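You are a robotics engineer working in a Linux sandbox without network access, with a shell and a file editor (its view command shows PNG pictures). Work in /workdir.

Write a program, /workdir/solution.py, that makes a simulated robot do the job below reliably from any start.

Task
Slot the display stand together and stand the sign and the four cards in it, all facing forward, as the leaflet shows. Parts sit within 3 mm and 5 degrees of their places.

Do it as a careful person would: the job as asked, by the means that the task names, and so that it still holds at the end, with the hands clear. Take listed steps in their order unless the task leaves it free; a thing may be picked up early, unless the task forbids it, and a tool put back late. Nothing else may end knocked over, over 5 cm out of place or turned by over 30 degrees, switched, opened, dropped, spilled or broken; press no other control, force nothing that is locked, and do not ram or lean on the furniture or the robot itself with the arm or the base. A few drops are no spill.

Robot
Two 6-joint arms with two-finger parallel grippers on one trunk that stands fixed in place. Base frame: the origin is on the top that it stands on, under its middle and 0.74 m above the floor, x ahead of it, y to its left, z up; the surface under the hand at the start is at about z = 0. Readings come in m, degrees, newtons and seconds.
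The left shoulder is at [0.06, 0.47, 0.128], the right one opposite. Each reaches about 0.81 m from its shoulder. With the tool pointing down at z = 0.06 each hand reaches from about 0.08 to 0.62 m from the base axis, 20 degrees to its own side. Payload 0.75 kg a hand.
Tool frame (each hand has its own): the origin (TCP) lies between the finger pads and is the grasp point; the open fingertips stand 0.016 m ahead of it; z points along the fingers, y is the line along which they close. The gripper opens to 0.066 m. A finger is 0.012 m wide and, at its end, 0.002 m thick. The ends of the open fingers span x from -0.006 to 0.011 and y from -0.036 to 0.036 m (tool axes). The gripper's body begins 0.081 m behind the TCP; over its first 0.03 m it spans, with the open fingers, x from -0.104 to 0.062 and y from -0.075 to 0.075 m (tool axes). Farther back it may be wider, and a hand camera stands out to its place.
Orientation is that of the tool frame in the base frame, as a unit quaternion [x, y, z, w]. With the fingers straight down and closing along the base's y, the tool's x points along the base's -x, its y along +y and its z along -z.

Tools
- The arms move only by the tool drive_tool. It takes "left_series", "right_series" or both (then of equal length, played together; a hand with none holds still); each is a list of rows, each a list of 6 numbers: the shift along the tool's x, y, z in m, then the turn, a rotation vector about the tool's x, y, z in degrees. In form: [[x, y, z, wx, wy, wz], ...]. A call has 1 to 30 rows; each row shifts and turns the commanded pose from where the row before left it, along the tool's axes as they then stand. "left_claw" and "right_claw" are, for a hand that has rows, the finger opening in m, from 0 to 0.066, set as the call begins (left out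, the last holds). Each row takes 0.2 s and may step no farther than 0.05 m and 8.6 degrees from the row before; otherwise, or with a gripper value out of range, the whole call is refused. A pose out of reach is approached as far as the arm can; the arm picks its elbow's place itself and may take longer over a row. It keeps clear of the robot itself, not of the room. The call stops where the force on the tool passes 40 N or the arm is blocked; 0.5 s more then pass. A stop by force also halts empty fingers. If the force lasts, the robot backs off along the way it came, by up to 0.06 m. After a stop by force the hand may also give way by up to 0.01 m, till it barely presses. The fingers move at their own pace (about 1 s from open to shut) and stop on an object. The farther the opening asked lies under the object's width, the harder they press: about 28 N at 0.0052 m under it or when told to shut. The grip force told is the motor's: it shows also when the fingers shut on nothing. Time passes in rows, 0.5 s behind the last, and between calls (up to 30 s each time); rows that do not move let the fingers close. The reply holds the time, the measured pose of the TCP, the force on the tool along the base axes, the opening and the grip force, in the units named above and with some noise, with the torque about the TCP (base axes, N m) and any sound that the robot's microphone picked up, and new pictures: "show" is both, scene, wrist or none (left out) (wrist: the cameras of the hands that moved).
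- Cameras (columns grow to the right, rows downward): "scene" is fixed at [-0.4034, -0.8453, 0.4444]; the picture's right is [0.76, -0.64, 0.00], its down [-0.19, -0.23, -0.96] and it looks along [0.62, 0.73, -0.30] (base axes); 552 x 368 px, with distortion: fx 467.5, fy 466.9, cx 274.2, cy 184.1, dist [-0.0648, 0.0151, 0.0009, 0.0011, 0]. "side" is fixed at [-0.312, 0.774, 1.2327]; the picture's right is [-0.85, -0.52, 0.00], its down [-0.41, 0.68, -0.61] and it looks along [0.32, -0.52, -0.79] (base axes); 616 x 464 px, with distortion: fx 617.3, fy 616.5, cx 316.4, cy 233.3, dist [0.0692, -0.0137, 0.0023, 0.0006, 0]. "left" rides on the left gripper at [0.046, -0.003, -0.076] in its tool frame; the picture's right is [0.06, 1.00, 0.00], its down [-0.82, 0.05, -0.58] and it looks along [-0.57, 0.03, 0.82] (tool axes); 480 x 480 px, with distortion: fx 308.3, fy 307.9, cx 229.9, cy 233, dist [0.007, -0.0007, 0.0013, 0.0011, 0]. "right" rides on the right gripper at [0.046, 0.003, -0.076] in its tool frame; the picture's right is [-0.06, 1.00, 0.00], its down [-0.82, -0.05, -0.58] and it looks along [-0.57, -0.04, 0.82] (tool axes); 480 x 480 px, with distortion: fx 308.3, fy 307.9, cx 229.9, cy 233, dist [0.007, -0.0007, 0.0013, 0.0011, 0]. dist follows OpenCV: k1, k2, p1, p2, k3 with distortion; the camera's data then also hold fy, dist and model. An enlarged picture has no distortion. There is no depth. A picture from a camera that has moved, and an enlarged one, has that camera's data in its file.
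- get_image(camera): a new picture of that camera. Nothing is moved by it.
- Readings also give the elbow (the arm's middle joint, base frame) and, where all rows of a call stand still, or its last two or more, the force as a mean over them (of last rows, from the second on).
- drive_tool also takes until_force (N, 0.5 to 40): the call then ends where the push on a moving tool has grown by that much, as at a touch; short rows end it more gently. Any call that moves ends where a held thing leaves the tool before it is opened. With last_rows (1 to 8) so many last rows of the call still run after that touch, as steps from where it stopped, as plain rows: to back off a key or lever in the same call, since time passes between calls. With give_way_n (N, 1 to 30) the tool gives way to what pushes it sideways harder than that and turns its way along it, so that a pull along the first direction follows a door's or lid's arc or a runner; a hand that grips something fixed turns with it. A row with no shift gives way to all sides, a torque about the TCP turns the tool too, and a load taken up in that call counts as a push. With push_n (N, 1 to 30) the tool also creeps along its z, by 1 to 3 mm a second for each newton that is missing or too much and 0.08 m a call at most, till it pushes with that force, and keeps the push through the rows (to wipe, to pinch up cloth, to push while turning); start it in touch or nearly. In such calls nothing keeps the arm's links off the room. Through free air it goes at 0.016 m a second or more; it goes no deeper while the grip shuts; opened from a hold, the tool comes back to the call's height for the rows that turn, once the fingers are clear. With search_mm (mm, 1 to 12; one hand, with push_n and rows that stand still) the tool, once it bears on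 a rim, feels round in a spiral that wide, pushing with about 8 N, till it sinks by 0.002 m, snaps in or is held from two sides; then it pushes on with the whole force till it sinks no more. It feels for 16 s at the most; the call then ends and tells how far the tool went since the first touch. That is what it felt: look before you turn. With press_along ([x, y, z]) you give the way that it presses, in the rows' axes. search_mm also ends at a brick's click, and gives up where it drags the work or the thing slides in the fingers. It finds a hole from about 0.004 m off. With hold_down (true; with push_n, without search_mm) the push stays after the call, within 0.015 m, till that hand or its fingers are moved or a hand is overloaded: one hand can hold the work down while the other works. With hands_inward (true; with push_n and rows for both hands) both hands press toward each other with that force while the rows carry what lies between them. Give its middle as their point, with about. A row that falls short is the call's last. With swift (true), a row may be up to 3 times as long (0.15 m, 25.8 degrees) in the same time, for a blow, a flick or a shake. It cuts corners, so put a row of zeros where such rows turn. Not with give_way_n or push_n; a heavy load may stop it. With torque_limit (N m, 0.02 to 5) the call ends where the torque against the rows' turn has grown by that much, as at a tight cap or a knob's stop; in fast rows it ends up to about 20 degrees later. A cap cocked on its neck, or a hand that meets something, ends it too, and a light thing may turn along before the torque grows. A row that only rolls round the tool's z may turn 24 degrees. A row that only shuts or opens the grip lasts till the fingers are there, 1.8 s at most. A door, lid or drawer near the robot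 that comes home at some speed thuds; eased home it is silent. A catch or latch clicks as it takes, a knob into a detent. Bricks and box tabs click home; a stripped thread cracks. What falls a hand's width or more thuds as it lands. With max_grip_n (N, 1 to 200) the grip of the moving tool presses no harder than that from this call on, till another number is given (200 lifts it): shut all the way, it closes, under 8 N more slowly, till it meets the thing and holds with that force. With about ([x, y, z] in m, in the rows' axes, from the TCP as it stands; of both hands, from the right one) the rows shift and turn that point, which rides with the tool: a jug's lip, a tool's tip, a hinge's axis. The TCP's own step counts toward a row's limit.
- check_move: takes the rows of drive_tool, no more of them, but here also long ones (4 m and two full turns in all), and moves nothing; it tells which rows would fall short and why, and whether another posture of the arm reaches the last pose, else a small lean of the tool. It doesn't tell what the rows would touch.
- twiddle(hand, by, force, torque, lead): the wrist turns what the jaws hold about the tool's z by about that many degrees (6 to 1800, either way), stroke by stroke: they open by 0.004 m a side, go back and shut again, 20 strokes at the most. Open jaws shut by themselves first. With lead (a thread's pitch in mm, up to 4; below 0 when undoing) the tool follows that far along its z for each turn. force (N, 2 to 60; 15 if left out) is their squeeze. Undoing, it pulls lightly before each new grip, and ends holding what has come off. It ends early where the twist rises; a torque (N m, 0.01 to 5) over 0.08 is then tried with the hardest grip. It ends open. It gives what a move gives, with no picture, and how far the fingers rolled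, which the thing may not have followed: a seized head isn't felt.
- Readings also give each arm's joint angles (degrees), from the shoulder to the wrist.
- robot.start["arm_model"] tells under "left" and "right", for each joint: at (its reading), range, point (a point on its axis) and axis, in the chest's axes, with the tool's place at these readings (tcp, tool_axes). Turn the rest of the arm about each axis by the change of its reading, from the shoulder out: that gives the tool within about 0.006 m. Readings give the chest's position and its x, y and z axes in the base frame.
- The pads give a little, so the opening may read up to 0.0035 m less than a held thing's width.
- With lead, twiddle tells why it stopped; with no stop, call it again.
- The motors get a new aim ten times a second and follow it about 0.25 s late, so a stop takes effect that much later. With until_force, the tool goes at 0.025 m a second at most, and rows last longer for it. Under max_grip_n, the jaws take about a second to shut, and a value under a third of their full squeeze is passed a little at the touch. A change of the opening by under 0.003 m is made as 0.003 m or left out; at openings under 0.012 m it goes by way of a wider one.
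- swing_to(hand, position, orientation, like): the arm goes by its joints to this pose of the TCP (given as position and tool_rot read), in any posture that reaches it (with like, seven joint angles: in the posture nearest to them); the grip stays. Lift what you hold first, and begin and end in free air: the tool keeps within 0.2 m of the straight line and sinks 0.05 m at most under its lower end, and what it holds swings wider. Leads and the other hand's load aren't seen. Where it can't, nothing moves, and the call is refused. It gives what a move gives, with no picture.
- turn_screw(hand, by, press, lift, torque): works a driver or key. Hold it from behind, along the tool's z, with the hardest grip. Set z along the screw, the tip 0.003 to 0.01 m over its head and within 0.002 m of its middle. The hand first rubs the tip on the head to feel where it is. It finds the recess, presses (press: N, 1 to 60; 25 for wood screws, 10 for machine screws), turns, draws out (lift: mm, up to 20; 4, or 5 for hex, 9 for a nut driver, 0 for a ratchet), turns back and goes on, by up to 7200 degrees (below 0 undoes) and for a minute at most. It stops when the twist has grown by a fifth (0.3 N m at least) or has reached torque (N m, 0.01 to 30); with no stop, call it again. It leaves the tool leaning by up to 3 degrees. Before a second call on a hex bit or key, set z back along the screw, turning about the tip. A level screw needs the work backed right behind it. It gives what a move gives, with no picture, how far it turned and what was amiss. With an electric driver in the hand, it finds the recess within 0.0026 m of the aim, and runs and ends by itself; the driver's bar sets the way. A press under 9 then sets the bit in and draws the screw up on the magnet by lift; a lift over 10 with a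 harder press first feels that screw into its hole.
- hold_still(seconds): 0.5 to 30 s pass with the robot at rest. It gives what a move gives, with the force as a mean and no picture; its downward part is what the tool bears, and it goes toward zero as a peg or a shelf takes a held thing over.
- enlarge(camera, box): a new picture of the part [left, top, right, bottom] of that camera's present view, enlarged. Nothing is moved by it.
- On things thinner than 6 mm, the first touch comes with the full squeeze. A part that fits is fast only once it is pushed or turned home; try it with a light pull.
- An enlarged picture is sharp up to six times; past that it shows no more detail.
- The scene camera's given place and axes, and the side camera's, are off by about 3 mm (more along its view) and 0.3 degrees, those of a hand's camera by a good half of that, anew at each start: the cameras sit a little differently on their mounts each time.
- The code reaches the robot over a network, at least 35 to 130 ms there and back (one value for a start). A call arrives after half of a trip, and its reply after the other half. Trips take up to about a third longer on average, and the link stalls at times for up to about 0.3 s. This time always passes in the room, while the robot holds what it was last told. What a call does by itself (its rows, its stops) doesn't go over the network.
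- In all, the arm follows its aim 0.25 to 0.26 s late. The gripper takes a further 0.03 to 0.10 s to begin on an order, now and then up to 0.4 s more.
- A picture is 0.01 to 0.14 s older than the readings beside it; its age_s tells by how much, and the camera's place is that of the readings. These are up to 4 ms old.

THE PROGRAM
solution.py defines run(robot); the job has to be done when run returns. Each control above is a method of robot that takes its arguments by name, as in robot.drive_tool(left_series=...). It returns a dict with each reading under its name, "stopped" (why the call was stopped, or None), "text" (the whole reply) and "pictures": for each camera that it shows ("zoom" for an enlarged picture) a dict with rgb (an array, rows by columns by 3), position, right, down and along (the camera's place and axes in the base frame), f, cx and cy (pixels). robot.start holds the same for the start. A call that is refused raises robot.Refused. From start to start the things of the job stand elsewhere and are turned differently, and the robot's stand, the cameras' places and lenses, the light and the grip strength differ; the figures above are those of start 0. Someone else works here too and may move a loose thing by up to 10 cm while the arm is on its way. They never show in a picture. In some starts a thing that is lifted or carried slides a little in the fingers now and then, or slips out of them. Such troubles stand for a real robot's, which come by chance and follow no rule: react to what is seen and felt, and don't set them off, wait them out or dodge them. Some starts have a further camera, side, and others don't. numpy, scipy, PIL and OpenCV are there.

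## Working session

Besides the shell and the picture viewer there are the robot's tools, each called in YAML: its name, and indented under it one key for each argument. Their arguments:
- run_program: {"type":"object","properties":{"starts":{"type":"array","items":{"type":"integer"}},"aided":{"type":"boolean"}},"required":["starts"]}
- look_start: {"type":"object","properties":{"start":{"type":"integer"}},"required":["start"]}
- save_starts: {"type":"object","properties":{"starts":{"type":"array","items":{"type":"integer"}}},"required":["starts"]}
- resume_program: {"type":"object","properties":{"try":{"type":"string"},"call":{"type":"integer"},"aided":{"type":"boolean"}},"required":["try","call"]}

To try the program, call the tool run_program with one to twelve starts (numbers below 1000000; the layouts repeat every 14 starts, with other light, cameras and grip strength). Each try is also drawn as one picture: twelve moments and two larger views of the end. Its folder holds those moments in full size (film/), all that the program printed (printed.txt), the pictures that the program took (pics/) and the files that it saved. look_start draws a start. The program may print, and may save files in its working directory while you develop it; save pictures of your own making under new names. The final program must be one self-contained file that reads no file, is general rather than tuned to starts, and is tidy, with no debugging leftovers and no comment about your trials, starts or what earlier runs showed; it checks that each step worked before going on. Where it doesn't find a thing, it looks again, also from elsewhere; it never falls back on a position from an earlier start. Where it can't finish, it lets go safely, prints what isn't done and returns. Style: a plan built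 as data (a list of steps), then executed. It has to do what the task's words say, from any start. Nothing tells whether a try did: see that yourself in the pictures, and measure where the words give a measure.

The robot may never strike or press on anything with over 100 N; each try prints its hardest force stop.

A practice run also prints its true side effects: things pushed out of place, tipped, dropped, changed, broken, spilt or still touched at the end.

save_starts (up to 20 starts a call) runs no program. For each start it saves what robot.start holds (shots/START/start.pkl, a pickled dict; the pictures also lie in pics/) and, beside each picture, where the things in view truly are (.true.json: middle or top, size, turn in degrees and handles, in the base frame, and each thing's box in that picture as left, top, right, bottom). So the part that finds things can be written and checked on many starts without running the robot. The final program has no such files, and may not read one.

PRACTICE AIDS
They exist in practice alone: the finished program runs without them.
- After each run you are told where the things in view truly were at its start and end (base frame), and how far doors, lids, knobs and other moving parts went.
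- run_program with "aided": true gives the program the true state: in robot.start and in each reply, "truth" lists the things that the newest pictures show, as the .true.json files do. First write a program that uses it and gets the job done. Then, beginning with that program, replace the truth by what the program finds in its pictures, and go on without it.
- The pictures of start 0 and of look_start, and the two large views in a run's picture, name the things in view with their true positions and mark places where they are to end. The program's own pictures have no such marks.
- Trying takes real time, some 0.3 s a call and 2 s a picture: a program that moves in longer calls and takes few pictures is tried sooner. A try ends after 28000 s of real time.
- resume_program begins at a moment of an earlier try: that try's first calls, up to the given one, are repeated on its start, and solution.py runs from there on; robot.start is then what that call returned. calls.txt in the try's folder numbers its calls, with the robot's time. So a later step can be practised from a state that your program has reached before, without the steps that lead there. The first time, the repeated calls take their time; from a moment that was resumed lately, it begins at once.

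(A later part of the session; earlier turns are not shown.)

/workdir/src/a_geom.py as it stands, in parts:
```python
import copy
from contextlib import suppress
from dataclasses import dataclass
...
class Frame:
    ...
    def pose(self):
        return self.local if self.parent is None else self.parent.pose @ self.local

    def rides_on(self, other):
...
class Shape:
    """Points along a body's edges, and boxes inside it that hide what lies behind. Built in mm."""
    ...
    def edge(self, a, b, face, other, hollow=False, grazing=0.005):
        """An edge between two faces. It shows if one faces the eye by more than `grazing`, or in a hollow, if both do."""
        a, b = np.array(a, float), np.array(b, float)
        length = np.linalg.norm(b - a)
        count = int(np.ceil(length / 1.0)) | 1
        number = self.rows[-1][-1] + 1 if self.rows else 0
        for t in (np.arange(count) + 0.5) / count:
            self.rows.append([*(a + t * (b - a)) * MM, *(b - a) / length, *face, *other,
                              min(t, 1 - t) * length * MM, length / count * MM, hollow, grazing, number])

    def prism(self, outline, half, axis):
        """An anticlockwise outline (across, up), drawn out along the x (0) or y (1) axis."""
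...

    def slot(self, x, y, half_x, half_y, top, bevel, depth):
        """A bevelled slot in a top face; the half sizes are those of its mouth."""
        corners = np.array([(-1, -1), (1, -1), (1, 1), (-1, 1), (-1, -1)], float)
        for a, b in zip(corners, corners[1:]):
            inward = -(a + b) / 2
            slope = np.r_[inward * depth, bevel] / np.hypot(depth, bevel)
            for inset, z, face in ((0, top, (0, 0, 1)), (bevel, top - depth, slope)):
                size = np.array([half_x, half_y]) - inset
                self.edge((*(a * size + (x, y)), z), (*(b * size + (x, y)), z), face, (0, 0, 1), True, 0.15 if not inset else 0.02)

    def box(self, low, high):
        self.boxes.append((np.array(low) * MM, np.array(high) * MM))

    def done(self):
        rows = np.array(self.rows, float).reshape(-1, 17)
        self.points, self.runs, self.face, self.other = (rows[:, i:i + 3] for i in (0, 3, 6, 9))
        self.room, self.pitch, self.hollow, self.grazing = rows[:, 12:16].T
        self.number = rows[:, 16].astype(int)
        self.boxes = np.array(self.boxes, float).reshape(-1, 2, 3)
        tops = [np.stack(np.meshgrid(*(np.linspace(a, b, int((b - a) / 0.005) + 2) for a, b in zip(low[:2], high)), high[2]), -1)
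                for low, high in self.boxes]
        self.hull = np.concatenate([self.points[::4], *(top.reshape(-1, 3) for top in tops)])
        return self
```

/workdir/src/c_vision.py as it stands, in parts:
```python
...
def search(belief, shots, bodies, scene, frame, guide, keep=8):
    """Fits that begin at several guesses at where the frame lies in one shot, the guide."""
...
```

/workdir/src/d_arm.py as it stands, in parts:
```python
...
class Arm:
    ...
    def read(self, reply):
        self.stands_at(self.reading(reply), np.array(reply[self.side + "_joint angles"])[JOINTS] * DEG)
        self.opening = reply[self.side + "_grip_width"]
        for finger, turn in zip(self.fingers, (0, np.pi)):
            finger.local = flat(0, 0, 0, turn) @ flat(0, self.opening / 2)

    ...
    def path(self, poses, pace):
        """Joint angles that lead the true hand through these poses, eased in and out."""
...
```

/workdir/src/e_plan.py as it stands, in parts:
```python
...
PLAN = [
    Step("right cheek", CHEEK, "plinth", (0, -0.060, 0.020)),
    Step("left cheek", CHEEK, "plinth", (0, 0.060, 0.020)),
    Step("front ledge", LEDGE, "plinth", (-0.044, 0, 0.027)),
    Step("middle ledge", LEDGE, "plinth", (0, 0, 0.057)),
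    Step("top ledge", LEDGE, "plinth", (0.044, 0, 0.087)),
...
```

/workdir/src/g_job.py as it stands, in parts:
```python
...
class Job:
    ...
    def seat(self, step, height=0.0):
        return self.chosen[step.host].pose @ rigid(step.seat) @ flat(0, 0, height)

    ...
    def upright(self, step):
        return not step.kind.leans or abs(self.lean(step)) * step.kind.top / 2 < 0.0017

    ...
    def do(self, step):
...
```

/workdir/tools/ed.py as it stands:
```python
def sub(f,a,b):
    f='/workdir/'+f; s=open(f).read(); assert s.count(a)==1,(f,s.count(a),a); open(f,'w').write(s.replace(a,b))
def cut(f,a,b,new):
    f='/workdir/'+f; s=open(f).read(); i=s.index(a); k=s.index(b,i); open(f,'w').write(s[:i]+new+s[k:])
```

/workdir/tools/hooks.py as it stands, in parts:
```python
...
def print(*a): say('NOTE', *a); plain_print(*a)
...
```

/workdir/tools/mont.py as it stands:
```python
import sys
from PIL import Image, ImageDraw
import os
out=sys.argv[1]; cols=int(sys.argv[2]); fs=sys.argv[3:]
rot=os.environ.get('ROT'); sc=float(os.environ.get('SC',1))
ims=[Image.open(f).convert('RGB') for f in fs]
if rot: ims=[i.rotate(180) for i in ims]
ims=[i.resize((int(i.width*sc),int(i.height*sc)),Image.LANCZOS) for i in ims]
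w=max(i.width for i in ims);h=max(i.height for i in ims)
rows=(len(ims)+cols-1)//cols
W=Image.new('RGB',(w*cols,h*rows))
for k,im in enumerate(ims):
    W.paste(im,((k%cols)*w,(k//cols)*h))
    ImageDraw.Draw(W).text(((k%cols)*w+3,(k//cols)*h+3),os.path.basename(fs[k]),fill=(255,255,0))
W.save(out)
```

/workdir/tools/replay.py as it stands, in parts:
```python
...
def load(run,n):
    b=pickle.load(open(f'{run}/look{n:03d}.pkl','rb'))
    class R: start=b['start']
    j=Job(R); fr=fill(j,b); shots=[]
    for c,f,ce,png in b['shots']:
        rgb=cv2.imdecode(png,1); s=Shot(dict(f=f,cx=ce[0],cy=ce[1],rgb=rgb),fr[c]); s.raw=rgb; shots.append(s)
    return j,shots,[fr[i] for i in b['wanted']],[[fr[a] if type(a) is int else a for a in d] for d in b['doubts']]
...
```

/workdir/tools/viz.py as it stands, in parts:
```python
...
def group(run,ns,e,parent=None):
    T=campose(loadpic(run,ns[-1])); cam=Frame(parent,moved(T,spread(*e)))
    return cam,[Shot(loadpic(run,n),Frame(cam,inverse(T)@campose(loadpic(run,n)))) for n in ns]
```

```bash
cd /workdir && awk '/===== green/,/===== pink/' runs/026_start50/log.txt | cut -c1-230; python3 tools/mont.py scratch/m.jpg 2 runs/026_start50/look05{2,3,4,5}.jpg
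```

```text
[320] ===== green card
[321]   move right [62.6, -301.4, 149.1] err [-1.5, 1.7, 3.0, 0.1, 0.2, 0.2]
[322]   grip 0.066 0.0656 0.1
[323] look51 OK 1.5s z2=8 WIDE plin:55/43 chee:54/26 chee:45/16 ledg:68/58 ledg:64/38 ledg:69/16 *gree:83/41 pink:63/12 mv [-2.3, -1.0, 1.0, 0.0, -0.2, 0.5]
[324]   move right [61.2, -301.4, 143.2] err [-0.0, -0.9, 0.9, -0.2, 0.4, 0.5]
[325]   move right [61.2, -301.4, 137.2] err [0.4, 0.8, -0.2, 0.1, -0.0, -0.7]
[330]   move right [61.2, -301.4, 106.2] err [-0.1, 0.4, -0.6, -0.0, -0.4, -0.2]
[331]   grip 0 0.0007 33.2
[332]   move right [61.1, -300.9, 131.0] err [0.2, 0.4, 1.3, -0.1, 0.1, -0.2]
[333]   move right [94.3, 18.6, 170.1] err [-0.7, 0.5, 3.3, 0.2, 0.5, -0.1]
[335] look52 OK 2.2s z2=6 plin:59/56 chee:79/42 chee:64/75 *ledg:70/237 ledg:67/134 ledg:60/16 *gree:86/130 mv [1.4, -0.1, -0.2, -0.2, -0.3, -0.1]
[335]   offset [-12.7, -7.0, 32.9, 1.2, -0.6, -0.1] inhand [0.2, 0.3, -0.2, -0.3, -0.3, -0.0]
[336]   move right [105.8, 23.3, 158.5] err [-0.1, 1.4, -0.6, 0.0, 0.0, -0.1]
[337]   move right [106.8, 23.3, 153.5] err [0.4, 0.9, 0.1, 0.0, 0.0, -0.1]
[339] look53 OK 1.7s z2=6 plin:63/63 chee:76/50 chee:66/79 *ledg:76/249 ledg:72/142 ledg:75/22 *gree:85/134 mv [0.6, -0.1, 0.4, 0.0, 0.0, 0.0]
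[339]   offset [-0.5, -1.7, 18.2, 1.9, -0.2, 0.1] inhand [0.3, 0.1, 0.1, -0.3, -0.2, -0.0]
[343]   line_up [-0.2, 0.4, 0.1, 0.1, 0.0, 0.1] z 3.5
[344]   lower [1.4, 0.2, -0.4, -0.5, 0.3, 0.1] goal z 46.4
[347] look54 FAIL 1.7s z2=15 plin:47/66 chee:75/53 chee:64/75 *ledg:31/213 ledg:72/150 ledg:81/17 *gree:86/120 mv [-0.5, -0.6, -0.2, -0.2, 0.4, -0.0]
[347] look55 FAIL 3.8s z2=15 plin:47/66 chee:75/53 chee:64/75 *ledg:31/213 ledg:72/150 ledg:81/17 *gree:86/120 mv [-0.5, -0.6, -0.2, -0.2, 0.4, -0.0]
[347] NOTE green card, attempt 1: the green card or the stand is not where it should be
[347] ===== recover
[348]   move right [108.7, 24.9, 171.5] err [1.8, -1.0, -1.6, 0.1, -0.2, -0.0]
[348] ===== FIND plinth
[349]   move left [170.0, 200.0, 260.0] err [-0.7, 0.6, -1.2, 0.0, -0.2, -0.1]
[350] look56 OK 1.4s z2=9 *plin:64/48 chee:68/16 *chee:65/40 *ledg:69/62 *ledg:69/61 *ledg:68/51 *sign:59/44 *yell:63/27 gree:55/27 *purp:49/30 mv [0.2, 1.3, 0.8, -0.1, -0.2, -0.0]
[351]   move left [-30.0, 178.4, 200.0] err [2.0, -2.3, -1.6, -0.1, -0.2, 0.3]
[352]   move right [95.1, 18.2, 170.0] err [-1.4, -3.1, -0.9, -0.0, -0.3, 0.4]
[354] look57 OK 1.7s z2=10 plin:51/59 chee:76/45 chee:58/86 *ledg:64/255 ledg:71/140 ledg:60/23 *gree:81/130 mv [-0.8, 0.5, -0.0, -0.1, 0.3, 0.2]
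[354]   offset [-9.8, -5.4, 35.6, 2.2, 0.2, 0.2] inhand [-0.1, 0.4, -0.3, -0.3, -0.2, 0.0]
[357]   move right [105.9, 24.4, 158.6] err [-0.7, -0.8, -0.1, 0.1, -0.0, -0.2]
[358]   move right [106.9, 24.4, 153.6] err [0.9, -0.9, 0.0, -0.2, 0.1, 0.1]
[360] look58 OK 2.0s z2=9 plin:53/66 chee:73/48 chee:63/76 *ledg:72/247 ledg:73/146 ledg:69/25 *gree:88/132 mv [0.5, -0.1, 0.4, -0.0, -0.1, 0.0]
[360]   offset [0.7, -2.3, 17.9, 1.7, -0.1, -0.0] inhand [0.1, 0.3, -0.3, -0.3, -0.2, 0.1]
[366]   line_up [0.3, 0.2, 0.0, 0.0, -0.1, 0.1] z 3.9
[367]   lower [-0.4, 1.1, 0.3, -0.5, 0.7, -0.0] goal z 46.4
[368]   line_up [0.1, -0.2, -0.0, -0.0, -0.0, 0.0] z -3.9
[369]   lower [-0.5, -1.2, -0.2, -1.0, 0.9, 0.0] goal z 45.4
[372] look59 OK 1.6s z2=7 plin:56/67 chee:76/48 chee:65/78 *ledg:76/224 ledg:73/144 ledg:75/15 *gree:87/118 mv [0.2, -0.3, -0.0, 0.0, 0.0, -0.1]
[372]   offset [0.3, 0.6, 1.4, 2.3, -0.0, -0.2] inhand [0.2, 0.1, -0.3, -0.3, -0.2, 0.0]
[372]   enter True
[373]   grip 0.0065 0.0071 0.1
[374]   grip 0.016 0.0162 0.1
[375]   move right [106.9, 25.3, 184.2] err [-2.1, 0.4, -0.6, 0.3, -0.2, -0.3]
[377] look60 OK 0.6s z2=3 plin:54/57 chee:75/40 chee:66/74 *ledg:79/204 ledg:74/130 ledg:78/33 *gree:89/151 mv [0.1, -0.0, -0.4, 0.0, 0.0, -0.2]
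[377]   offset [0.0, -0.1, -0.4, 0.0, -0.0, -0.2]
[377] ===== pink card
```

View /workdir/scratch/m.jpg

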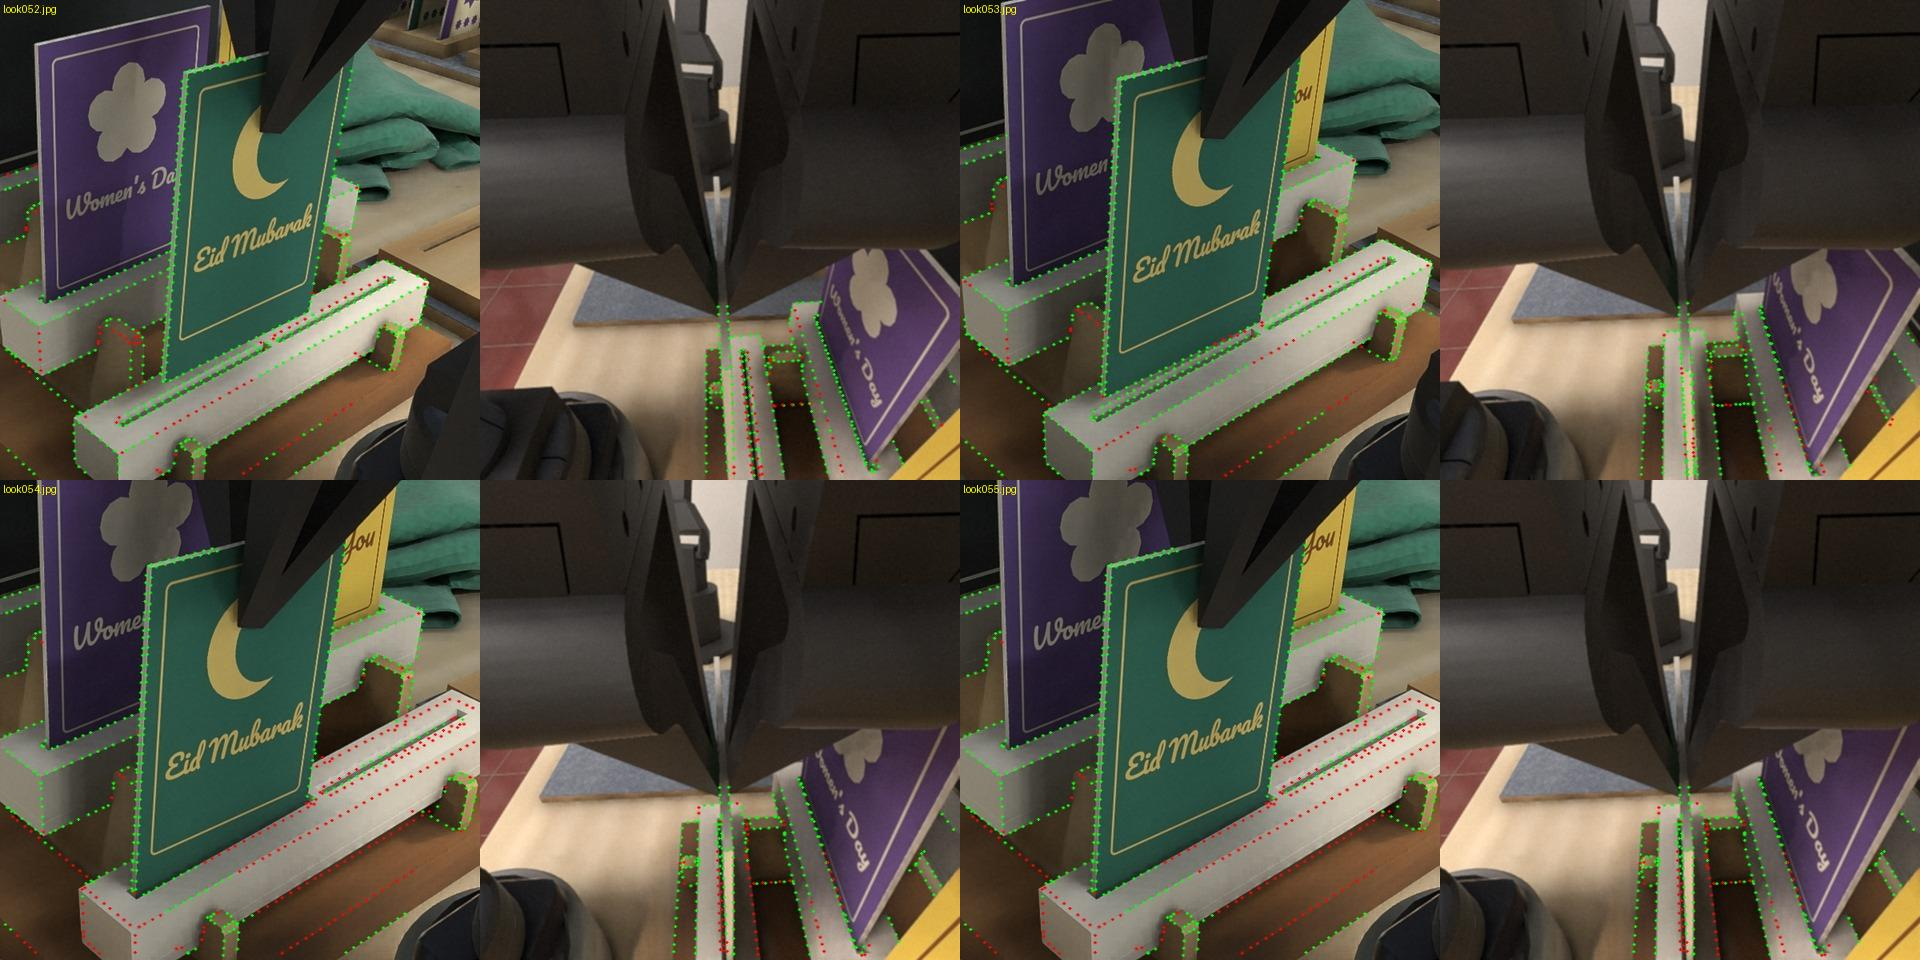

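```bash
cd /workdir && cat tools/replay.py | head -40; cat > tools/ends.py <<'E'
import sys,glob,pickle,numpy as np
sys.path.insert(0,'/workdir/tools')
np.set_printoptions(precision=1,suppress=True,linewidth=200,floatmode='fixed',sign=' ')
NOM={'front ledge':(-44,0),'middle ledge':(0,0),'top ledge':(44,0),'sign':(44,0),'purple card':(0,41),'yellow card':(0,-41),'green card':(-44,41),'pink card':(-44,-41)}
H={'sign':.061,'ledge':.011,'card':.0525}
for d in sorted(glob.glob(f'/workdir/runs/{sys.argv[1]}_start*')):
    b=pickle.load(open(sorted(glob.glob(d+'/snap*.pkl'))[-1],'rb'))
    fr=b['frames']
    def pose(i): return fr[i][2] if fr[i][1] is None else pose(fr[i][1])@fr[i][2]
    P=np.linalg.inv(pose(b['chosen']['plinth']))
    out=[]
    for n,(x,y) in NOM.items():
        if n not in b['chosen']: continue
        m=(P@pose(b['chosen'][n])@[0,0,H[n.split()[-1]],1])[:2]*1000-(x,y)
        out.append(n[:3]+str(m).replace('  ',' '))
    print(d.split('_')[-1].ljust(8),' '.join(out))
E
python3 tools/ends.py 026
cat > scratch/truth026.py <<'E'
import numpy as np
np.set_printoptions(precision=1,suppress=True,linewidth=200,floatmode='fixed',sign=' ')
T={14:[(184,-13,-104),(141,-3),(184,-14),(227,-24),(226,-24),(194,25),(174,-54),(151,37),(131,-43)],
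43:[(156,-6,-93),(112,-4),(156,-6),(200,-8),(199,-9),(158,35),(155,-46),(114,37),(110,-45)],
44:[(140,15,-96),(96,19),(140,15),(184,10),(183,11),(143,56),(135,-26),(100,60),(92,-22)],
45:[(179,3,-87),(134,1),(178,3),(222,5),(222,4),(177,44),(181,-38),(132,42),(136,-40)],
46:[(163,-14,-82),(119,-21),(163,-14),(206,-8),(207,-8),(157,27),(166,-55),(114,19),(125,-61)],
47:[(174,-10,-87),(130,-12),(174,-10),(218,-8),(216,-7),(173,31),(176,-51),(128,30),(132,-53)],
48:[(181,-8,-95),(138,-4),(182,-8),(226,-12),(224,-12),(185,33),(178,-48),(141,37),(134,-45)],
49:[(165,-10,-89),(121,-11),(165,-10),(209,-10),(207,-10),(165,31),(167,-51),(122,31),(123,-52)],
5:[(174,-10,-87),(130,-13),(174,-11),(218,-8),(217,-9),(172,30),(177,-51),(127,28),(132,-53)],
50:[(151,-11,-90),(107,-11),(151,-11),(195,-11),(194,-12),(151,31),(151,-52),(107,30),(107,-52)],
51:[(186,-4,-90),(143,-4),(187,-4),(231,-4),(230,-4),(186,37),(187,-45),(142,37),(143,-45)],
52:[(166,-3,-86),(123,-5),(167,-2),(210,0),(209,0),(163,39),(170,-43),(120,36),(127,-45)]}
N=[(-44,0),(0,0),(44,0),(44,0),(0,41),(0,-41),(-44,41),(-44,-41)]
for k,(p,*r) in T.items():
    a=np.radians(p[2]+90);R=np.array([[np.cos(a),-np.sin(a)],[np.sin(a),np.cos(a)]])
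    e=(np.array(r)-p[:2])@R-N
    print(f'true {k}'.ljust(8),' '.join(n+str(x).replace('  ',' ') for n,x in zip('fro mid top sig pur yel gre pin'.split(),e)),'max %.1f'%np.linalg.norm(e,axis=1).max())
E
python3 scratch/truth026.py
```

```text
import glob,pickle,sys,json,time,re
for _f in sorted(glob.glob('/workdir/src/*.py')): exec(open(_f).read())
from PIL import Image
np.set_printoptions(precision=2, suppress=True, linewidth=220, floatmode='fixed', sign=' ')
_d=open('/workdir/tools/dev.py').read(); exec(_d[_d.index('def six('):_d.index('def wrap(')]); exec(_d[_d.index('def frames_of('):_d.index('def dump_state(')]); exec(_d[_d.index('def fill('):_d.index('def restore(')])
def sheet(ims,cols,out,sc=1):
    h=max(i.shape[0] for i in ims); w=max(i.shape[1] for i in ims); rows=(len(ims)+cols-1)//cols
    W=np.zeros((h*rows,w*cols,3),np.uint8)
    for k,i in enumerate(ims): W[(k//cols)*h:(k//cols)*h+i.shape[0],(k%cols)*w:(k%cols)*w+i.shape[1]]=i
    if sc!=1: W=cv2.resize(W,None,fx=sc,fy=sc,interpolation=cv2.INTER_AREA if sc<1 else cv2.INTER_CUBIC)
    Image.fromarray(W).save(out)
def load(run,n):
    b=pickle.load(open(f'{run}/look{n:03d}.pkl','rb'))
    class R: start=b['start']
    j=Job(R); fr=fill(j,b); shots=[]
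    for c,f,ce,png in b['shots']:
        rgb=cv2.imdecode(png,1); s=Shot(dict(f=f,cx=ce[0],cy=ce[1],rgb=rgb),fr[c]); s.raw=rgb; shots.append(s)
    return j,shots,[fr[i] for i in b['wanted']],[[fr[a] if type(a) is int else a for a in d] for d in b['doubts']]
def line(f,wanted=()): return f'score={f.score:.0f} z2={f.state @ f.state:.0f} '+' '.join(f"{'*' if b in wanted else ''}{b.name[:4]}:{f.support[b] * 100:.0f}/{f.seen[b]}" for b in f.bodies)
start14  fro[ 0.3 -0.4] mid[-0.1 -0.5] top[ 0.1 -0.5] sig[-0.8 -0.1] pur[ 0.1 -2.0] yel[-0.3 -0.5] gre[-0.4 -1.6] pin[-0.6 -0.8]
start43  fro[-0.0 -0.2] mid[ 0.3 -0.1] top[-0.3 -0.4] sig[-1.6 -1.4] pur[ 0.2 -0.0] yel[ 0.7 0.7] gre[ 0.4 -0.1] pin[ 0.3 0.2]
start44  fro[-0.2 -0.0] mid[-0.4 -0.3] top[-0.3 -0.4] sig[-0.8 -0.3] pur[-1.3 -0.4] yel[-0.6 0.2] gre[-0.3 0.2] pin[-1.2 0.5]
start45  fro[-0.8 0.4] mid[-0.5 0.2] top[-0.7 -0.2] sig[-0.9 -0.9] pur[ 0.1 -0.1] yel[ 0.1 0.8] gre[-1.0 0.8] pin[-0.5 0.7]
start46  fro[-0.6 -0.5] mid[-0.6 0.1] top[-0.5 0.1] sig[ 0.0 0.1] pur[ 0.3 -1.2] yel[-2.3 0.5] gre[-0.8 -1.2] pin[-0.7 -0.8]
start47  fro[ 0.4 0.1] mid[ 0.5 0.2] top[-0.1 0.2] sig[-1.9 0.7] pur[ 0.8 -0.3] yel[ 0.9 0.6] gre[ 0.5 0.9] pin[ 0.5 0.2]
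start48  fro[ 0.3 -0.4] mid[ 0.1 0.0] top[ 0.3 -0.3] sig[-1.7 -0.5] pur[ 0.5 -1.1] yel[-0.0 0.6] gre[-0.0 -0.1] pin[ 0.7 -0.4]
start49  fro[-0.3 0.2] mid[ 0.2 -0.1] top[-0.2 -0.5] sig[-2.6 -0.8] pur[ 0.3 -0.2] yel[ 0.3 0.8] gre[ 1.6 0.7] pin[-0.8 1.6]
start5   fro[-0.1 -0.1] mid[ 0.3 -0.5] top[-0.0 -0.5] sig[-2.0 -1.0] pur[ 0.3 -1.1] yel[ 0.7 0.2] gre[-0.6 -0.2] pin[-0.3 -0.1]
start50  fro[-0.2 -0.1] mid[-0.2 -0.0] top[-0.4 0.1] sig[-2.0 -0.5] pur[ 0.2 0.2] yel[ 0.3 0.5] gre[-0.1 -0.2] pin[-0.4 0.3]
start51  fro[ 0.2 -0.1] mid[ 0.5 -0.1] top[ 0.3 -0.1] sig[-1.4 -0.6] pur[ 0.2 -0.4] yel[ 1.4 2.1] gre[ 0.0 0.1] pin[ 0.6 0.3]
start52  fro[ 0.6 0.2] mid[ 0.2 0.1] top[ 0.3 -0.3] sig[-1.7 -0.8] pur[ 0.2 0.3] yel[ 0.6 0.8] gre[ 0.2 0.9] pin[ 1.7 0.9]
true 14  fro[-0.1 -0.7] mid[ 0.2 -1.0] top[ 0.4 -0.3] sig[-0.6 -0.5] pur[ 0.5 -1.7] yel[ 0.2 -1.2] gre[-0.1 -0.5] pin[-0.2 -0.9] max 1.8
true 43  fro[-0.0 -0.3] mid[ 0.0 0.0] top[ 0.0 0.3] sig[-0.9 -0.7] pur[-0.1 0.0] yel[ 1.1 1.0] gre[-0.2 -0.3] pin[ 0.1 -0.4] max 1.5
true 44  fro[-0.2 -0.6] mid[ 0.0 0.0] top[ 0.3 -0.4] sig[-0.8 0.5] pur[-1.3 0.1] yel[-0.7 -0.3] gre[-0.5 -0.4] pin[ 0.1 -0.8] max 1.3
true 45  fro[-1.0 0.4] mid[-1.0 0.1] top[-1.0 -0.3] sig[-1.0 -1.3] pur[ 0.1 0.0] yel[-0.1 -0.0] gre[-0.9 0.4] pin[-1.2 0.3] max 1.6
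true 46  fro[-0.5 -0.8] mid[ 0.0 0.0] top[-0.6 -0.0] sig[ 0.4 -0.2] pur[-0.2 0.4] yel[-2.7 -0.0] gre[ 0.1 -1.5] pin[-0.2 -0.3] max 2.7
true 47  fro[-0.0 0.3] mid[ 0.0 0.0] top[ 0.0 -0.3] sig[-1.9 0.8] pur[ 1.1 -0.0] yel[-0.1 -0.0] gre[ 0.2 1.4] pin[-0.2 0.3] max 2.1
true 48  fro[ 0.8 0.2] mid[ 1.0 0.1] top[ 1.2 -0.1] sig[-0.8 -0.2] pur[ 0.4 0.2] yel[ 0.5 0.9] gre[ 0.2 0.3] pin[ 0.4 0.0] max 1.2
true 49  fro[-0.0 -0.2] mid[ 0.0 0.0] top[-0.0 -0.8] sig[-2.0 -0.7] pur[ 0.7 -0.0] yel[ 1.3 -0.0] gre[ 1.7 0.7] pin[ 1.3 -0.3] max 2.1
true 5   fro[-0.1 -0.7] mid[-0.1 -1.0] top[ 0.0 -0.3] sig[-1.0 -1.3] pur[ 0.1 -1.0] yel[ 0.9 -0.1] gre[-0.9 -0.6] pin[-0.2 0.3] max 1.6
true 50  fro[ 0.0 0.0] mid[ 0.0 0.0] top[ 0.0 0.0] sig[-1.0 -1.0] pur[ 0.0 1.0] yel[ 0.0 0.0] gre[ 0.0 0.0] pin[ 0.0 0.0] max 1.4
true 51  fro[ 1.0 0.0] mid[ 1.0 0.0] top[ 1.0 0.0] sig[ 0.0 0.0] pur[ 0.0 0.0] yel[ 1.0 0.0] gre[ 0.0 0.0] pin[ 1.0 0.0] max 1.0
true 52  fro[ 1.0 1.0] mid[ 1.1 0.9] top[ 0.1 -0.1] sig[-0.9 -0.0] pur[-0.1 1.1] yel[ 1.2 0.8] gre[ 0.8 1.1] pin[ 2.2 1.8] max 2.8
```

```bash
cd /workdir && grep -h "  grip 0 " runs/0[12]*/log.txt | awk '{print $4}' | sort | uniq -c | awk '{printf "%s:%s ", $2, $1}'; echo; python3 - <<'E'
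import glob,re,numpy as np
L=[]
for d in sorted(glob.glob('/workdir/runs/02[06]_start*')+glob.glob('/workdir/runs/01[89]_start*')):
    try: t=open(d+'/log.txt').read().split('\n')
    except: continue
    cur=None;prev=None
    for l in t:
        m=re.search(r'===== straighten (.*)',l)
        if m: cur=m.group(1)
        if 'leans' in l:
            x=eval(l[l.index('{'):])
            if cur: L.append((cur.split()[-1],prev[cur],x[cur]))
            prev=x;cur=None
for k in('sign','card'):
    print(k,' '.join(f'{a:.1f}>{b:.1f}' for n,a,b in L if n==k))
E
```

```text
0.0:6 0.0005:39 0.0006:44 0.0007:86 0.0008:46 0.0009:10 0.001:1 0.0047:15 0.0048:45 0.0049:32 0.005:20 0.0051:14 0.0052:2 0.0053:1 0.0212:1 0.0213:7 0.0214:3 0.0215:3 0.0216:1 0.0239:1 0.024:2 0.0241:9 0.0242:15 0.0243:24 0.0244:62 0.0245:63 0.0246:34 0.0248:4 Traceback (most recent call last):
  File "<stdin>", line 12, in <module>
TypeError: 'NoneType' object is not subscriptable
```

```bash
cd /workdir && grep -l "  grip 0 0.0 " runs/0[12]*/log.txt; python3 - <<'E'
import glob,re,numpy as np
L=[]
for d in sorted(glob.glob('/workdir/runs/02[06]_start*')+glob.glob('/workdir/runs/01[89]_start*')):
    try: t=open(d+'/log.txt').read().split('\n')
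    except: continue
    cur=None;prev=None
    for l in t:
        m=re.search(r'===== straighten (.*)',l)
        if m: cur=m.group(1)
        if 'leans' in l:
            x=eval(l[l.index('{'):])
            if cur and prev: L.append((cur.split()[-1],prev[cur],x[cur]))
            prev=x;cur=None
for k in('sign','card'):
    print(k,' '.join(f'{a:.1f}>{b:.1f}' for n,a,b in L if n==k))
E
awk '/===== straighten sign/{n++} n>=1&&n<=4' runs/026_start47/log.txt | grep -v "look" | cut -c1-130 | head -90
```

```text
runs/020_start5/log.txt
runs/022_start12/log.txt
sign -0.8>1.2 1.2>-5.1 -5.1>1.2 4.8>-0.5 4.3>-2.2 -2.2>1.2 2.1>-2.5 -2.5>1.7 1.7>-0.9 5.8>-0.5 5.2>-2.2 -2.2>2.5 2.5>0.1 -4.7>2.4 2.4>-1.6 -1.6>2.9 2.9>-0.9 -5.3>0.9 1.8>-0.5 4.6>-1.6 4.9>-1.2 5.5>-0.5 -1.7>2.4 2.4>-2.4 -2.4>1.3 5.2>-0.9 3.0>-0.7 6.3>-0.7 6.2>-0.0 -5.2>-4.9 -4.9>0.3 4.1>-1.8 -1.8>0.9 5.4>-1.9 -1.9>3.4 3.4>5.4 5.4>-1.7 -1.7>1.6 1.6>-1.2 3.3>-1.3 5.0>-1.0 2.4>-0.9 5.5>-0.6 2.5>-0.6 5.6>-1.0
card -0.0>-1.7 -0.3>1.3 1.3>-1.3 3.0>-1.2 4.0>1.4 1.4>-0.9 -2.5>1.3 -4.4>0.6 1.9>0.6 3.2>-0.4 -3.8>1.2 3.3>0.0 -2.4>-0.7 -5.6>-0.4 4.9>-0.3 -5.0>-0.1 -2.8>-0.1 -5.3>-0.4 -5.1>-0.2 5.1>0.0 2.6>0.4 5.8>0.4 -4.6>0.7 2.0>-0.1 6.0>-0.6 -4.8>0.6 -5.1>0.3 3.8>-0.5 -2.7>0.4 -5.5>0.4 2.8>-0.4 5.2>0.6
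[330] ===== straighten sign
[331]   grip 0.018 0.0182 0.0
[332]   move right [231.2, -8.7, 255.3] err [-0.1, 1.4, -1.8, 0.0, 0.1, 0.5]
[334]   offset [-0.1, 0.7, -0.1, 0.1, 5.4, 0.2]
[336]   move right [231.4, -8.6, 243.3] err [0.8, -0.2, -0.5, -0.0, 0.1, 0.1]
[337]   move right [231.5, -8.6, 223.3] err [0.4, 0.8, -0.8, 0.0, -0.2, -0.0]
[338]   move right [216.8, -9.3, 223.2] err [-0.5, -0.7, 0.5, 0.1, -0.1, -0.1]
[340]   offset [0.2, 0.6, -0.1, 0.0, 2.4, 0.0]
[341]   grip 0.008511508449184732 0.0086 0.1
[343]   offset [0.2, 0.4, -0.4, 0.1, -1.7, 0.0]
[344]   grip 0.018 0.0177 0.2
[345]   move right [217.7, -9.3, 258.4] err [-0.9, 0.5, 0.5, -0.0, -0.2, -0.1]
[347]   move right [67.8, -221.2, 200.0] err [-1.0, 0.9, 0.9, 0.1, 0.4, -0.1]
[348]   grip 0.066 0.066 0.2
[349]   leans {'sign': -1.9, 'purple card': 0.3, 'yellow card': 0.1, 'green card': -0.3, 'pink card': -0.3}
[349] ===== straighten sign
[350]   grip 0.018 0.0185 0.0
[351]   move right [216.9, -9.6, 255.2] err [1.1, -0.9, -0.0, 0.2, 0.2, 0.1]
[353]   offset [-0.2, 0.7, -0.2, 0.1, -1.7, 0.2]
[356]   move right [217.4, -9.7, 243.2] err [-0.9, -0.2, -0.1, -0.0, -0.3, 0.3]
[357]   move right [217.5, -9.7, 223.3] err [1.4, -0.9, -1.5, 0.1, 0.1, -0.0]
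[358]   move right [209.3, -10.1, 223.2] err [0.3, -0.3, -1.0, 0.2, 0.1, -0.0]
[359]   move right [224.8, -9.3, 223.3] err [-0.6, 0.5, 0.8, -0.1, -0.0, 0.1]
[361]   offset [0.5, 0.7, -0.0, 0.1, -2.3, 0.1]
[362]   grip 0.008744706727651519 0.0078 0.1
[364]   offset [0.1, 0.9, 0.0, 0.0, 3.1, 0.1]
[365]   grip 0.018 0.0177 0.1
[366]   move right [225.5, -8.3, 257.5] err [-0.1, -0.3, 0.1, -0.0, 0.2, 0.3]
[368]   move right [67.7, -221.7, 200.0] err [0.5, 1.9, 4.0, 0.2, 0.3, -0.1]
[369]   grip 0.066 0.0655 0.0
[370]   leans {'sign': 3.4, 'purple card': 0.3, 'yellow card': 0.0, 'green card': -0.3, 'pink card': -0.4}
[370] ===== straighten sign
[371]   grip 0.018 0.0179 0.0
[372]   move right [227.4, -9.5, 255.3] err [1.2, 1.0, 0.3, 0.2, 0.2, -0.2]
[374]   offset [0.1, 0.6, -0.1, 0.1, 3.7, 0.2]
[377]   move right [228.0, -9.3, 243.3] err [0.4, -0.2, 0.5, -0.3, 0.1, -0.3]
[378]   move right [228.0, -9.3, 223.3] err [0.2, -1.0, -1.3, 0.2, -0.0, -0.1]
[379]   move right [232.3, -9.1, 223.3] err [-0.3, -0.5, 0.8, -0.2, 0.2, -0.1]
[380]   move right [216.7, -9.8, 223.2] err [-0.5, -1.4, 0.1, 0.0, 0.2, -0.2]
[382]   offset [0.0, 0.6, -0.1, 0.0, 2.3, -0.1]
[383]   grip 0.008680872533494132 0.0096 0.1
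[385]   offset [0.1, 0.4, -0.2, -0.0, 0.5, -0.2]
[386]   grip 0.007672810683459488 0.0073 0.0
[388]   offset [-0.3, 0.4, -0.3, 0.0, -0.1, -0.2]
[389]   grip 0.018 0.0185 0.1
[390]   move right [217.9, -9.9, 257.6] err [-0.6, 0.2, -0.2, 0.1, -0.0, -0.2]
[392]   move right [67.5, -221.9, 200.0] err [1.2, -0.5, 3.5, 0.1, 0.6, -0.2]
[393]   grip 0.066 0.0658 0.1
[394]   leans {'sign': 5.4, 'purple card': 0.4, 'yellow card': 0.0, 'green card': -0.3, 'pink card': -0.4}
[394] ===== straighten sign
[395]   grip 0.018 0.0174 0.1
[396]   move right [231.1, -9.3, 255.3] err [1.4, -0.3, -1.7, 0.1, 0.2, 0.3]
[398]   offset [-0.2, 0.6, -0.1, 0.0, 5.5, 0.1]
[400]   move right [231.5, -9.0, 243.3] err [0.4, 0.4, 0.7, -0.0, 0.0, 0.1]
[401]   move right [231.6, -9.0, 223.3] err [-0.8, -0.8, -2.5, -0.1, -0.4, -0.1]
[402]   move right [216.6, -9.7, 223.2] err [-0.4, 0.1, -0.3, 0.2, -0.3, 0.2]
[404]   offset [0.2, 0.6, -0.2, 0.0, 1.7, -0.0]
[405]   grip 0.010666068010461997 0.0104 0.0
[407]   offset [0.1, 0.4, -0.2, -0.0, -0.2, -0.2]
[408]   grip 0.018 0.0174 0.1
[409]   move right [216.3, -10.3, 259.7] err [0.8, 0.4, 1.0, -0.1, 0.3, 0.1]
[411]   move right [67.3, -222.0, 200.0] err [0.7, 1.3, 3.0, 0.2, 0.3, -0.0]
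[412]   grip 0.066 0.066 0.2
[413]   leans {'sign': -1.7, 'purple card': 0.3, 'yellow card': -0.0, 'green card': -0.4, 'pink card': -0.4}
```

```bash
cd /workdir && python3 - <<'E'
import glob,re,numpy as np
R=[]
for f in glob.glob('/workdir/runs/0[12]*/log.txt'):
    cur=''
    for l in open(f):
        m=re.search(r'===== (.*)',l)
        if m and m.group(1).split()[0] not in('recover','FIND','turn'): cur=m.group(1).split()[-1]
        m=re.search(r'  grip 0 (\S+) (\S+)',l)
        if m: R.append((cur,float(m.group(1)),float(m.group(2))))
for k in('sign','card','cheek'):
    a=np.array([r[1:] for r in R if r[0]==k])
    print(k,len(a),'force',a[:,1].min(),a[:,1].max(),'fit',np.polyfit(a[:,1],a[:,0]*1000,1),'min',a[:,0].min())
print([r for r in R if r[1]==0])
E
```

```text
sign 46 force 19.4 33.7 fit [-0.0170763   1.20099041] min 0.0005
card 180 force 19.6 33.9 fit [-0.01496147  1.12325655] min 0.0005
cheek 129 force 19.6 33.7 fit [-0.02099674  5.50907384] min 0.0047
[('ledge', 0.0, 21.5), ('ledge', 0.0, 22.3), ('ledge', 0.0, 20.4), ('ledge', 0.0, 21.7), ('ledge', 0.0, 20.2), ('ledge', 0.0, 22.3)]
```

```bash
cd /workdir && rm -rf old/src5 && cp -r src old/src5 && cat tools/ed.py && cat > src/b_parts.py <<'E'


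def notched(left, right, top, cuts):
    """An anticlockwise outline whose lower edge steps to other heights: each cut is (from, to, height)."""
    steps = [corner for a, b, z in cuts for corner in ((a, 0), (a, z), (b, z), (b, 0))]
    return [(left, 0), *steps, (right, 0), (right, top), (left, top)]


def plinth_shape():
    """A board with a slot for each cheek. Its origin lies under its middle."""
    shape = Shape()
    shape.prism(notched(-100, 100, 20, []), 70, 0)
    for y in (-60, 60):
        shape.slot(y, 46.65, 4.45, 20)
    shape.box((-69.5, -99.5, 0), (69.5, 99.5, 17.5))
    return shape.done()


def cheek_shape():
    """A plate with a tab below and three seats between horns. Its origin lies where the tab begins."""
    end, tab, tab_depth, chamfer = 66, 45, 11.5, 1.5
    pitch, half_seat, first_seat, rise, horn_height = 44, 13, 12, 30, 8

    def horn(back, front, z):
        return [(back, z - chamfer), (back - chamfer, z), (front + chamfer, z), (front, z - chamfer)]

    shape = Shape()
    half = [(tab - chamfer, -tab_depth), (tab, chamfer - tab_depth), (tab, 0), (end, 0)]
    outline = [(-x, z) for x, z in half[::-1]] + half
    outline += horn(end, pitch + half_seat, first_seat + 2 * rise + horn_height)
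    for level in (2, 1, 0):
        x, z = (level - 1) * pitch, first_seat + level * rise
        front = max(x - pitch + half_seat, -end)
        outline += [(x + half_seat, z), (x - half_seat, z), *horn(x - half_seat, front, z + horn_height)]
        shape.box((x - half_seat, -2.8, 0.2), (end - 0.3, 2.8, z - 0.3))
        shape.box((front + 0.3, -2.8, 0.2), (x - half_seat - 0.3, 2.8, z + horn_height - chamfer))
    shape.prism(outline, 3, 1)
    shape.box((0.3 - tab, -2.8, chamfer - tab_depth), (tab - 0.3, 2.8, 1))
    return shape.done()


def ledge_shape():
    """A bar with a notch for each cheek below and a slot for each card above. Its origin lies under its middle."""
    shape = Shape()
    shape.prism(notched(-90, 90, 21.9, [(y - 3.4, y + 3.4, 4.8) for y in (-60, 60)]), 12.55, 0)
    for y in (-41, 41):
        shape.slot(y, 2.45, 38.85, 21.9)
    shape.box((-12, -89.5, 4.5), (12, 89.5, 19.5))
    return shape.done()


def sign_shape():
    """A plate with two tabs below. Its origin lies between their lower edges."""
    half, height, tab = 84.85, 121.5, 12.5
    shape = Shape()
    outline = notched(-half, half, height - tab, [(-78, -4, -tab), (4, 78, -tab)])
    shape.prism(np.add(outline, (0, tab)), 0.85, 0)
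    shape.box((-0.7, 0.3 - half, tab), (0.7, half - 0.3, height - 0.3))
    shape.box((-0.7, -77.7, 0.3), (0.7, 77.7, tab))
    return shape.done()


def card_shape():
    """A plain plate. Its origin is the middle of its lower edge."""
    half, height = 36.85, 104.8
    shape = Shape()
    shape.prism(notched(-half, half, height, []), 0.95, 0)
    shape.box((-0.7, 0.3 - half, 0.3), (0.7, half - 0.3, height - 0.3))
    return shape.done()


def block_shape(*boxes):
    """A thing that only hides others and stands in the way."""
    shape = Shape()
    for low, high in boxes:
        shape.box(low, high)
    return shape.done()


def finger_shape():
    """A tapering finger, with a margin; its pad lies in the plane y = 0."""
    return block_shape(*(((-7 - 0.28 * back, -1, 18 - back), (8 + 0.28 * back, 4 + 0.33 * back, 28 - back))
                         for back in range(10, 101, 10)))
E
python3 - <<'E'
exec(open('/workdir/tools/ed.py').read())
f='/workdir/src/a_geom.py'
sub(f,'import copy\n','''"""Slots the display stand together and stands the sign and the four cards in it.

PLAN lists the steps: which part goes onto which seat. The left hand builds the stand and the right hand fills it.
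The arms' readings are too coarse for these fits, so the parts' edges are fitted to the pictures of the hands'
cameras, which tells where the parts are and also how far the readings are off. While one hand inserts a part, the
other one watches. Each step is checked and, if need be, tried again; last, leaning plates are tipped upright.
"""

import copy
''')
sub(f,'''        """An edge between two faces. It shows if one faces the eye by more than `grazing`, or in a hollow, if both do."""''',
 '''        """An edge between two faces. It shows if one of them (in a hollow, each) faces the eye more than grazingly."""''')
cut(f,'    def slot(self','    def box(self','''    def slot(self, y, half_x, half_y, top):
        """A bevelled slot in a top face; the half sizes are those of its mouth."""
        bevel, depth, up = 1.2, 1.8, (0, 0, 1)
        corners = np.array([(-1, -1), (1, -1), (1, 1), (-1, 1), (-1, -1)], float)
        for a, b in zip(corners, corners[1:]):
            slope = np.r_[-(a + b) / 2 * depth, bevel] / np.hypot(depth, bevel)
            for inset, z, face, grazing in ((0, top, up, 0.15), (bevel, top - depth, slope, 0.02)):
                size = np.array([half_x, half_y]) - inset
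                self.edge((*(a * size + (0, y)), z), (*(b * size + (0, y)), z), face, up, True, grazing)

''')
cut(f,'        tops = [np.stack','        return self\n','''        self.hull = self.points[::4]
        for low, high in self.boxes:
            lines = [np.linspace(a, b, int((b - a) / 0.005) + 2) for a, b in zip(low[:2], high)]
            self.hull = np.r_[self.hull, np.stack(np.meshgrid(*lines, high[2]), -1).reshape(-1, 3)]
''')
E
tail -25 src/a_geom.py; cat > scratch/cmp.py <<'E'
import glob,numpy as np
def load(d):
    g={}
    for f in sorted(glob.glob(d+'/[ab]_*.py')): exec(open(f).read(),g)
    return g
A,B=load('/workdir/old/src5'),load('/workdir/src')
for n in 'plinth cheek ledge sign card finger'.split():
    a,b=A[n+'_shape'](),B[n+'_shape']()
    print(n,[ (k, a.__dict__[k].shape==b.__dict__[k].shape and np.allclose(a.__dict__[k],b.__dict__[k])) for k in 'points runs face other room pitch hollow grazing number boxes hull'.split() if not(a.__dict__[k].shape==b.__dict__[k].shape and np.allclose(a.__dict__[k],b.__dict__[k]))])
E
python3 scratch/cmp.py; awk 'length>120{print FILENAME":"FNR": "length}' src/*.py
```

```text
def sub(f,a,b):
    f='/workdir/'+f; s=open(f).read(); assert s.count(a)==1,(f,s.count(a),a); open(f,'w').write(s.replace(a,b))
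def cut(f,a,b,new):
    f='/workdir/'+f; s=open(f).read(); i=s.index(a); k=s.index(b,i); open(f,'w').write(s[:i]+new+s[k:])
                      lift(normals[i - 1], 0), normals[i - 1] @ runs[i] > 0)

    def slot(self, x, y, half_x, half_y, top, bevel, depth):
        """A bevelled slot in a top face; the half sizes are those of its mouth."""
        corners = np.array([(-1, -1), (1, -1), (1, 1), (-1, 1), (-1, -1)], float)
        for a, b in zip(corners, corners[1:]):
            inward = -(a + b) / 2
            slope = np.r_[inward * depth, bevel] / np.hypot(depth, bevel)
            for inset, z, face in ((0, top, (0, 0, 1)), (bevel, top - depth, slope)):
                size = np.array([half_x, half_y]) - inset
                self.edge((*(a * size + (x, y)), z), (*(b * size + (x, y)), z), face, (0, 0, 1), True, 0.15 if not inset else 0.02)

    def box(self, low, high):
        self.boxes.append((np.array(low) * MM, np.array(high) * MM))

    def done(self):
        rows = np.array(self.rows, float).reshape(-1, 17)
        self.points, self.runs, self.face, self.other = (rows[:, i:i + 3] for i in (0, 3, 6, 9))
        self.room, self.pitch, self.hollow, self.grazing = rows[:, 12:16].T
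        self.number = rows[:, 16].astype(int)
        self.boxes = np.array(self.boxes, float).reshape(-1, 2, 3)
        tops = [np.stack(np.meshgrid(*(np.linspace(a, b, int((b - a) / 0.005) + 2) for a, b in zip(low[:2], high)), high[2]), -1)
                for low, high in self.boxes]
        self.hull = np.concatenate([self.points[::4], *(top.reshape(-1, 3) for top in tops)])
        return self
src/a_geom.py:163: 122
src/a_geom.py:194: 131
src/a_geom.py:205: 129
src/d_arm.py:199: 123
src/e_plan.py:25: 125
src/e_plan.py:26: 133
src/f_world.py:99: 126
src/f_world.py:124: 132
src/f_world.py:153: 137
src/f_world.py:155: 126
src/g_job.py:71: 122
src/g_job.py:174: 130
src/g_job.py:307: 123Traceback (most recent call last):
  File "<stdin>", line 3, in <module>
  File "<string>", line 2, in sub
FileNotFoundError: [Errno 2] No such file or directory: '/workdir//workdir/src/a_geom.py'
Traceback (most recent call last):
  File "/workdir/scratch/cmp.py", line 8, in <module>
    a,b=A[n+'_shape'](),B[n+'_shape']()
                        ~~~~~~~~~~~~~^^
  File "<string>", line 14, in plinth_shape
TypeError: Shape.slot() missing 3 required positional arguments: 'top', 'bevel', and 'depth'
```

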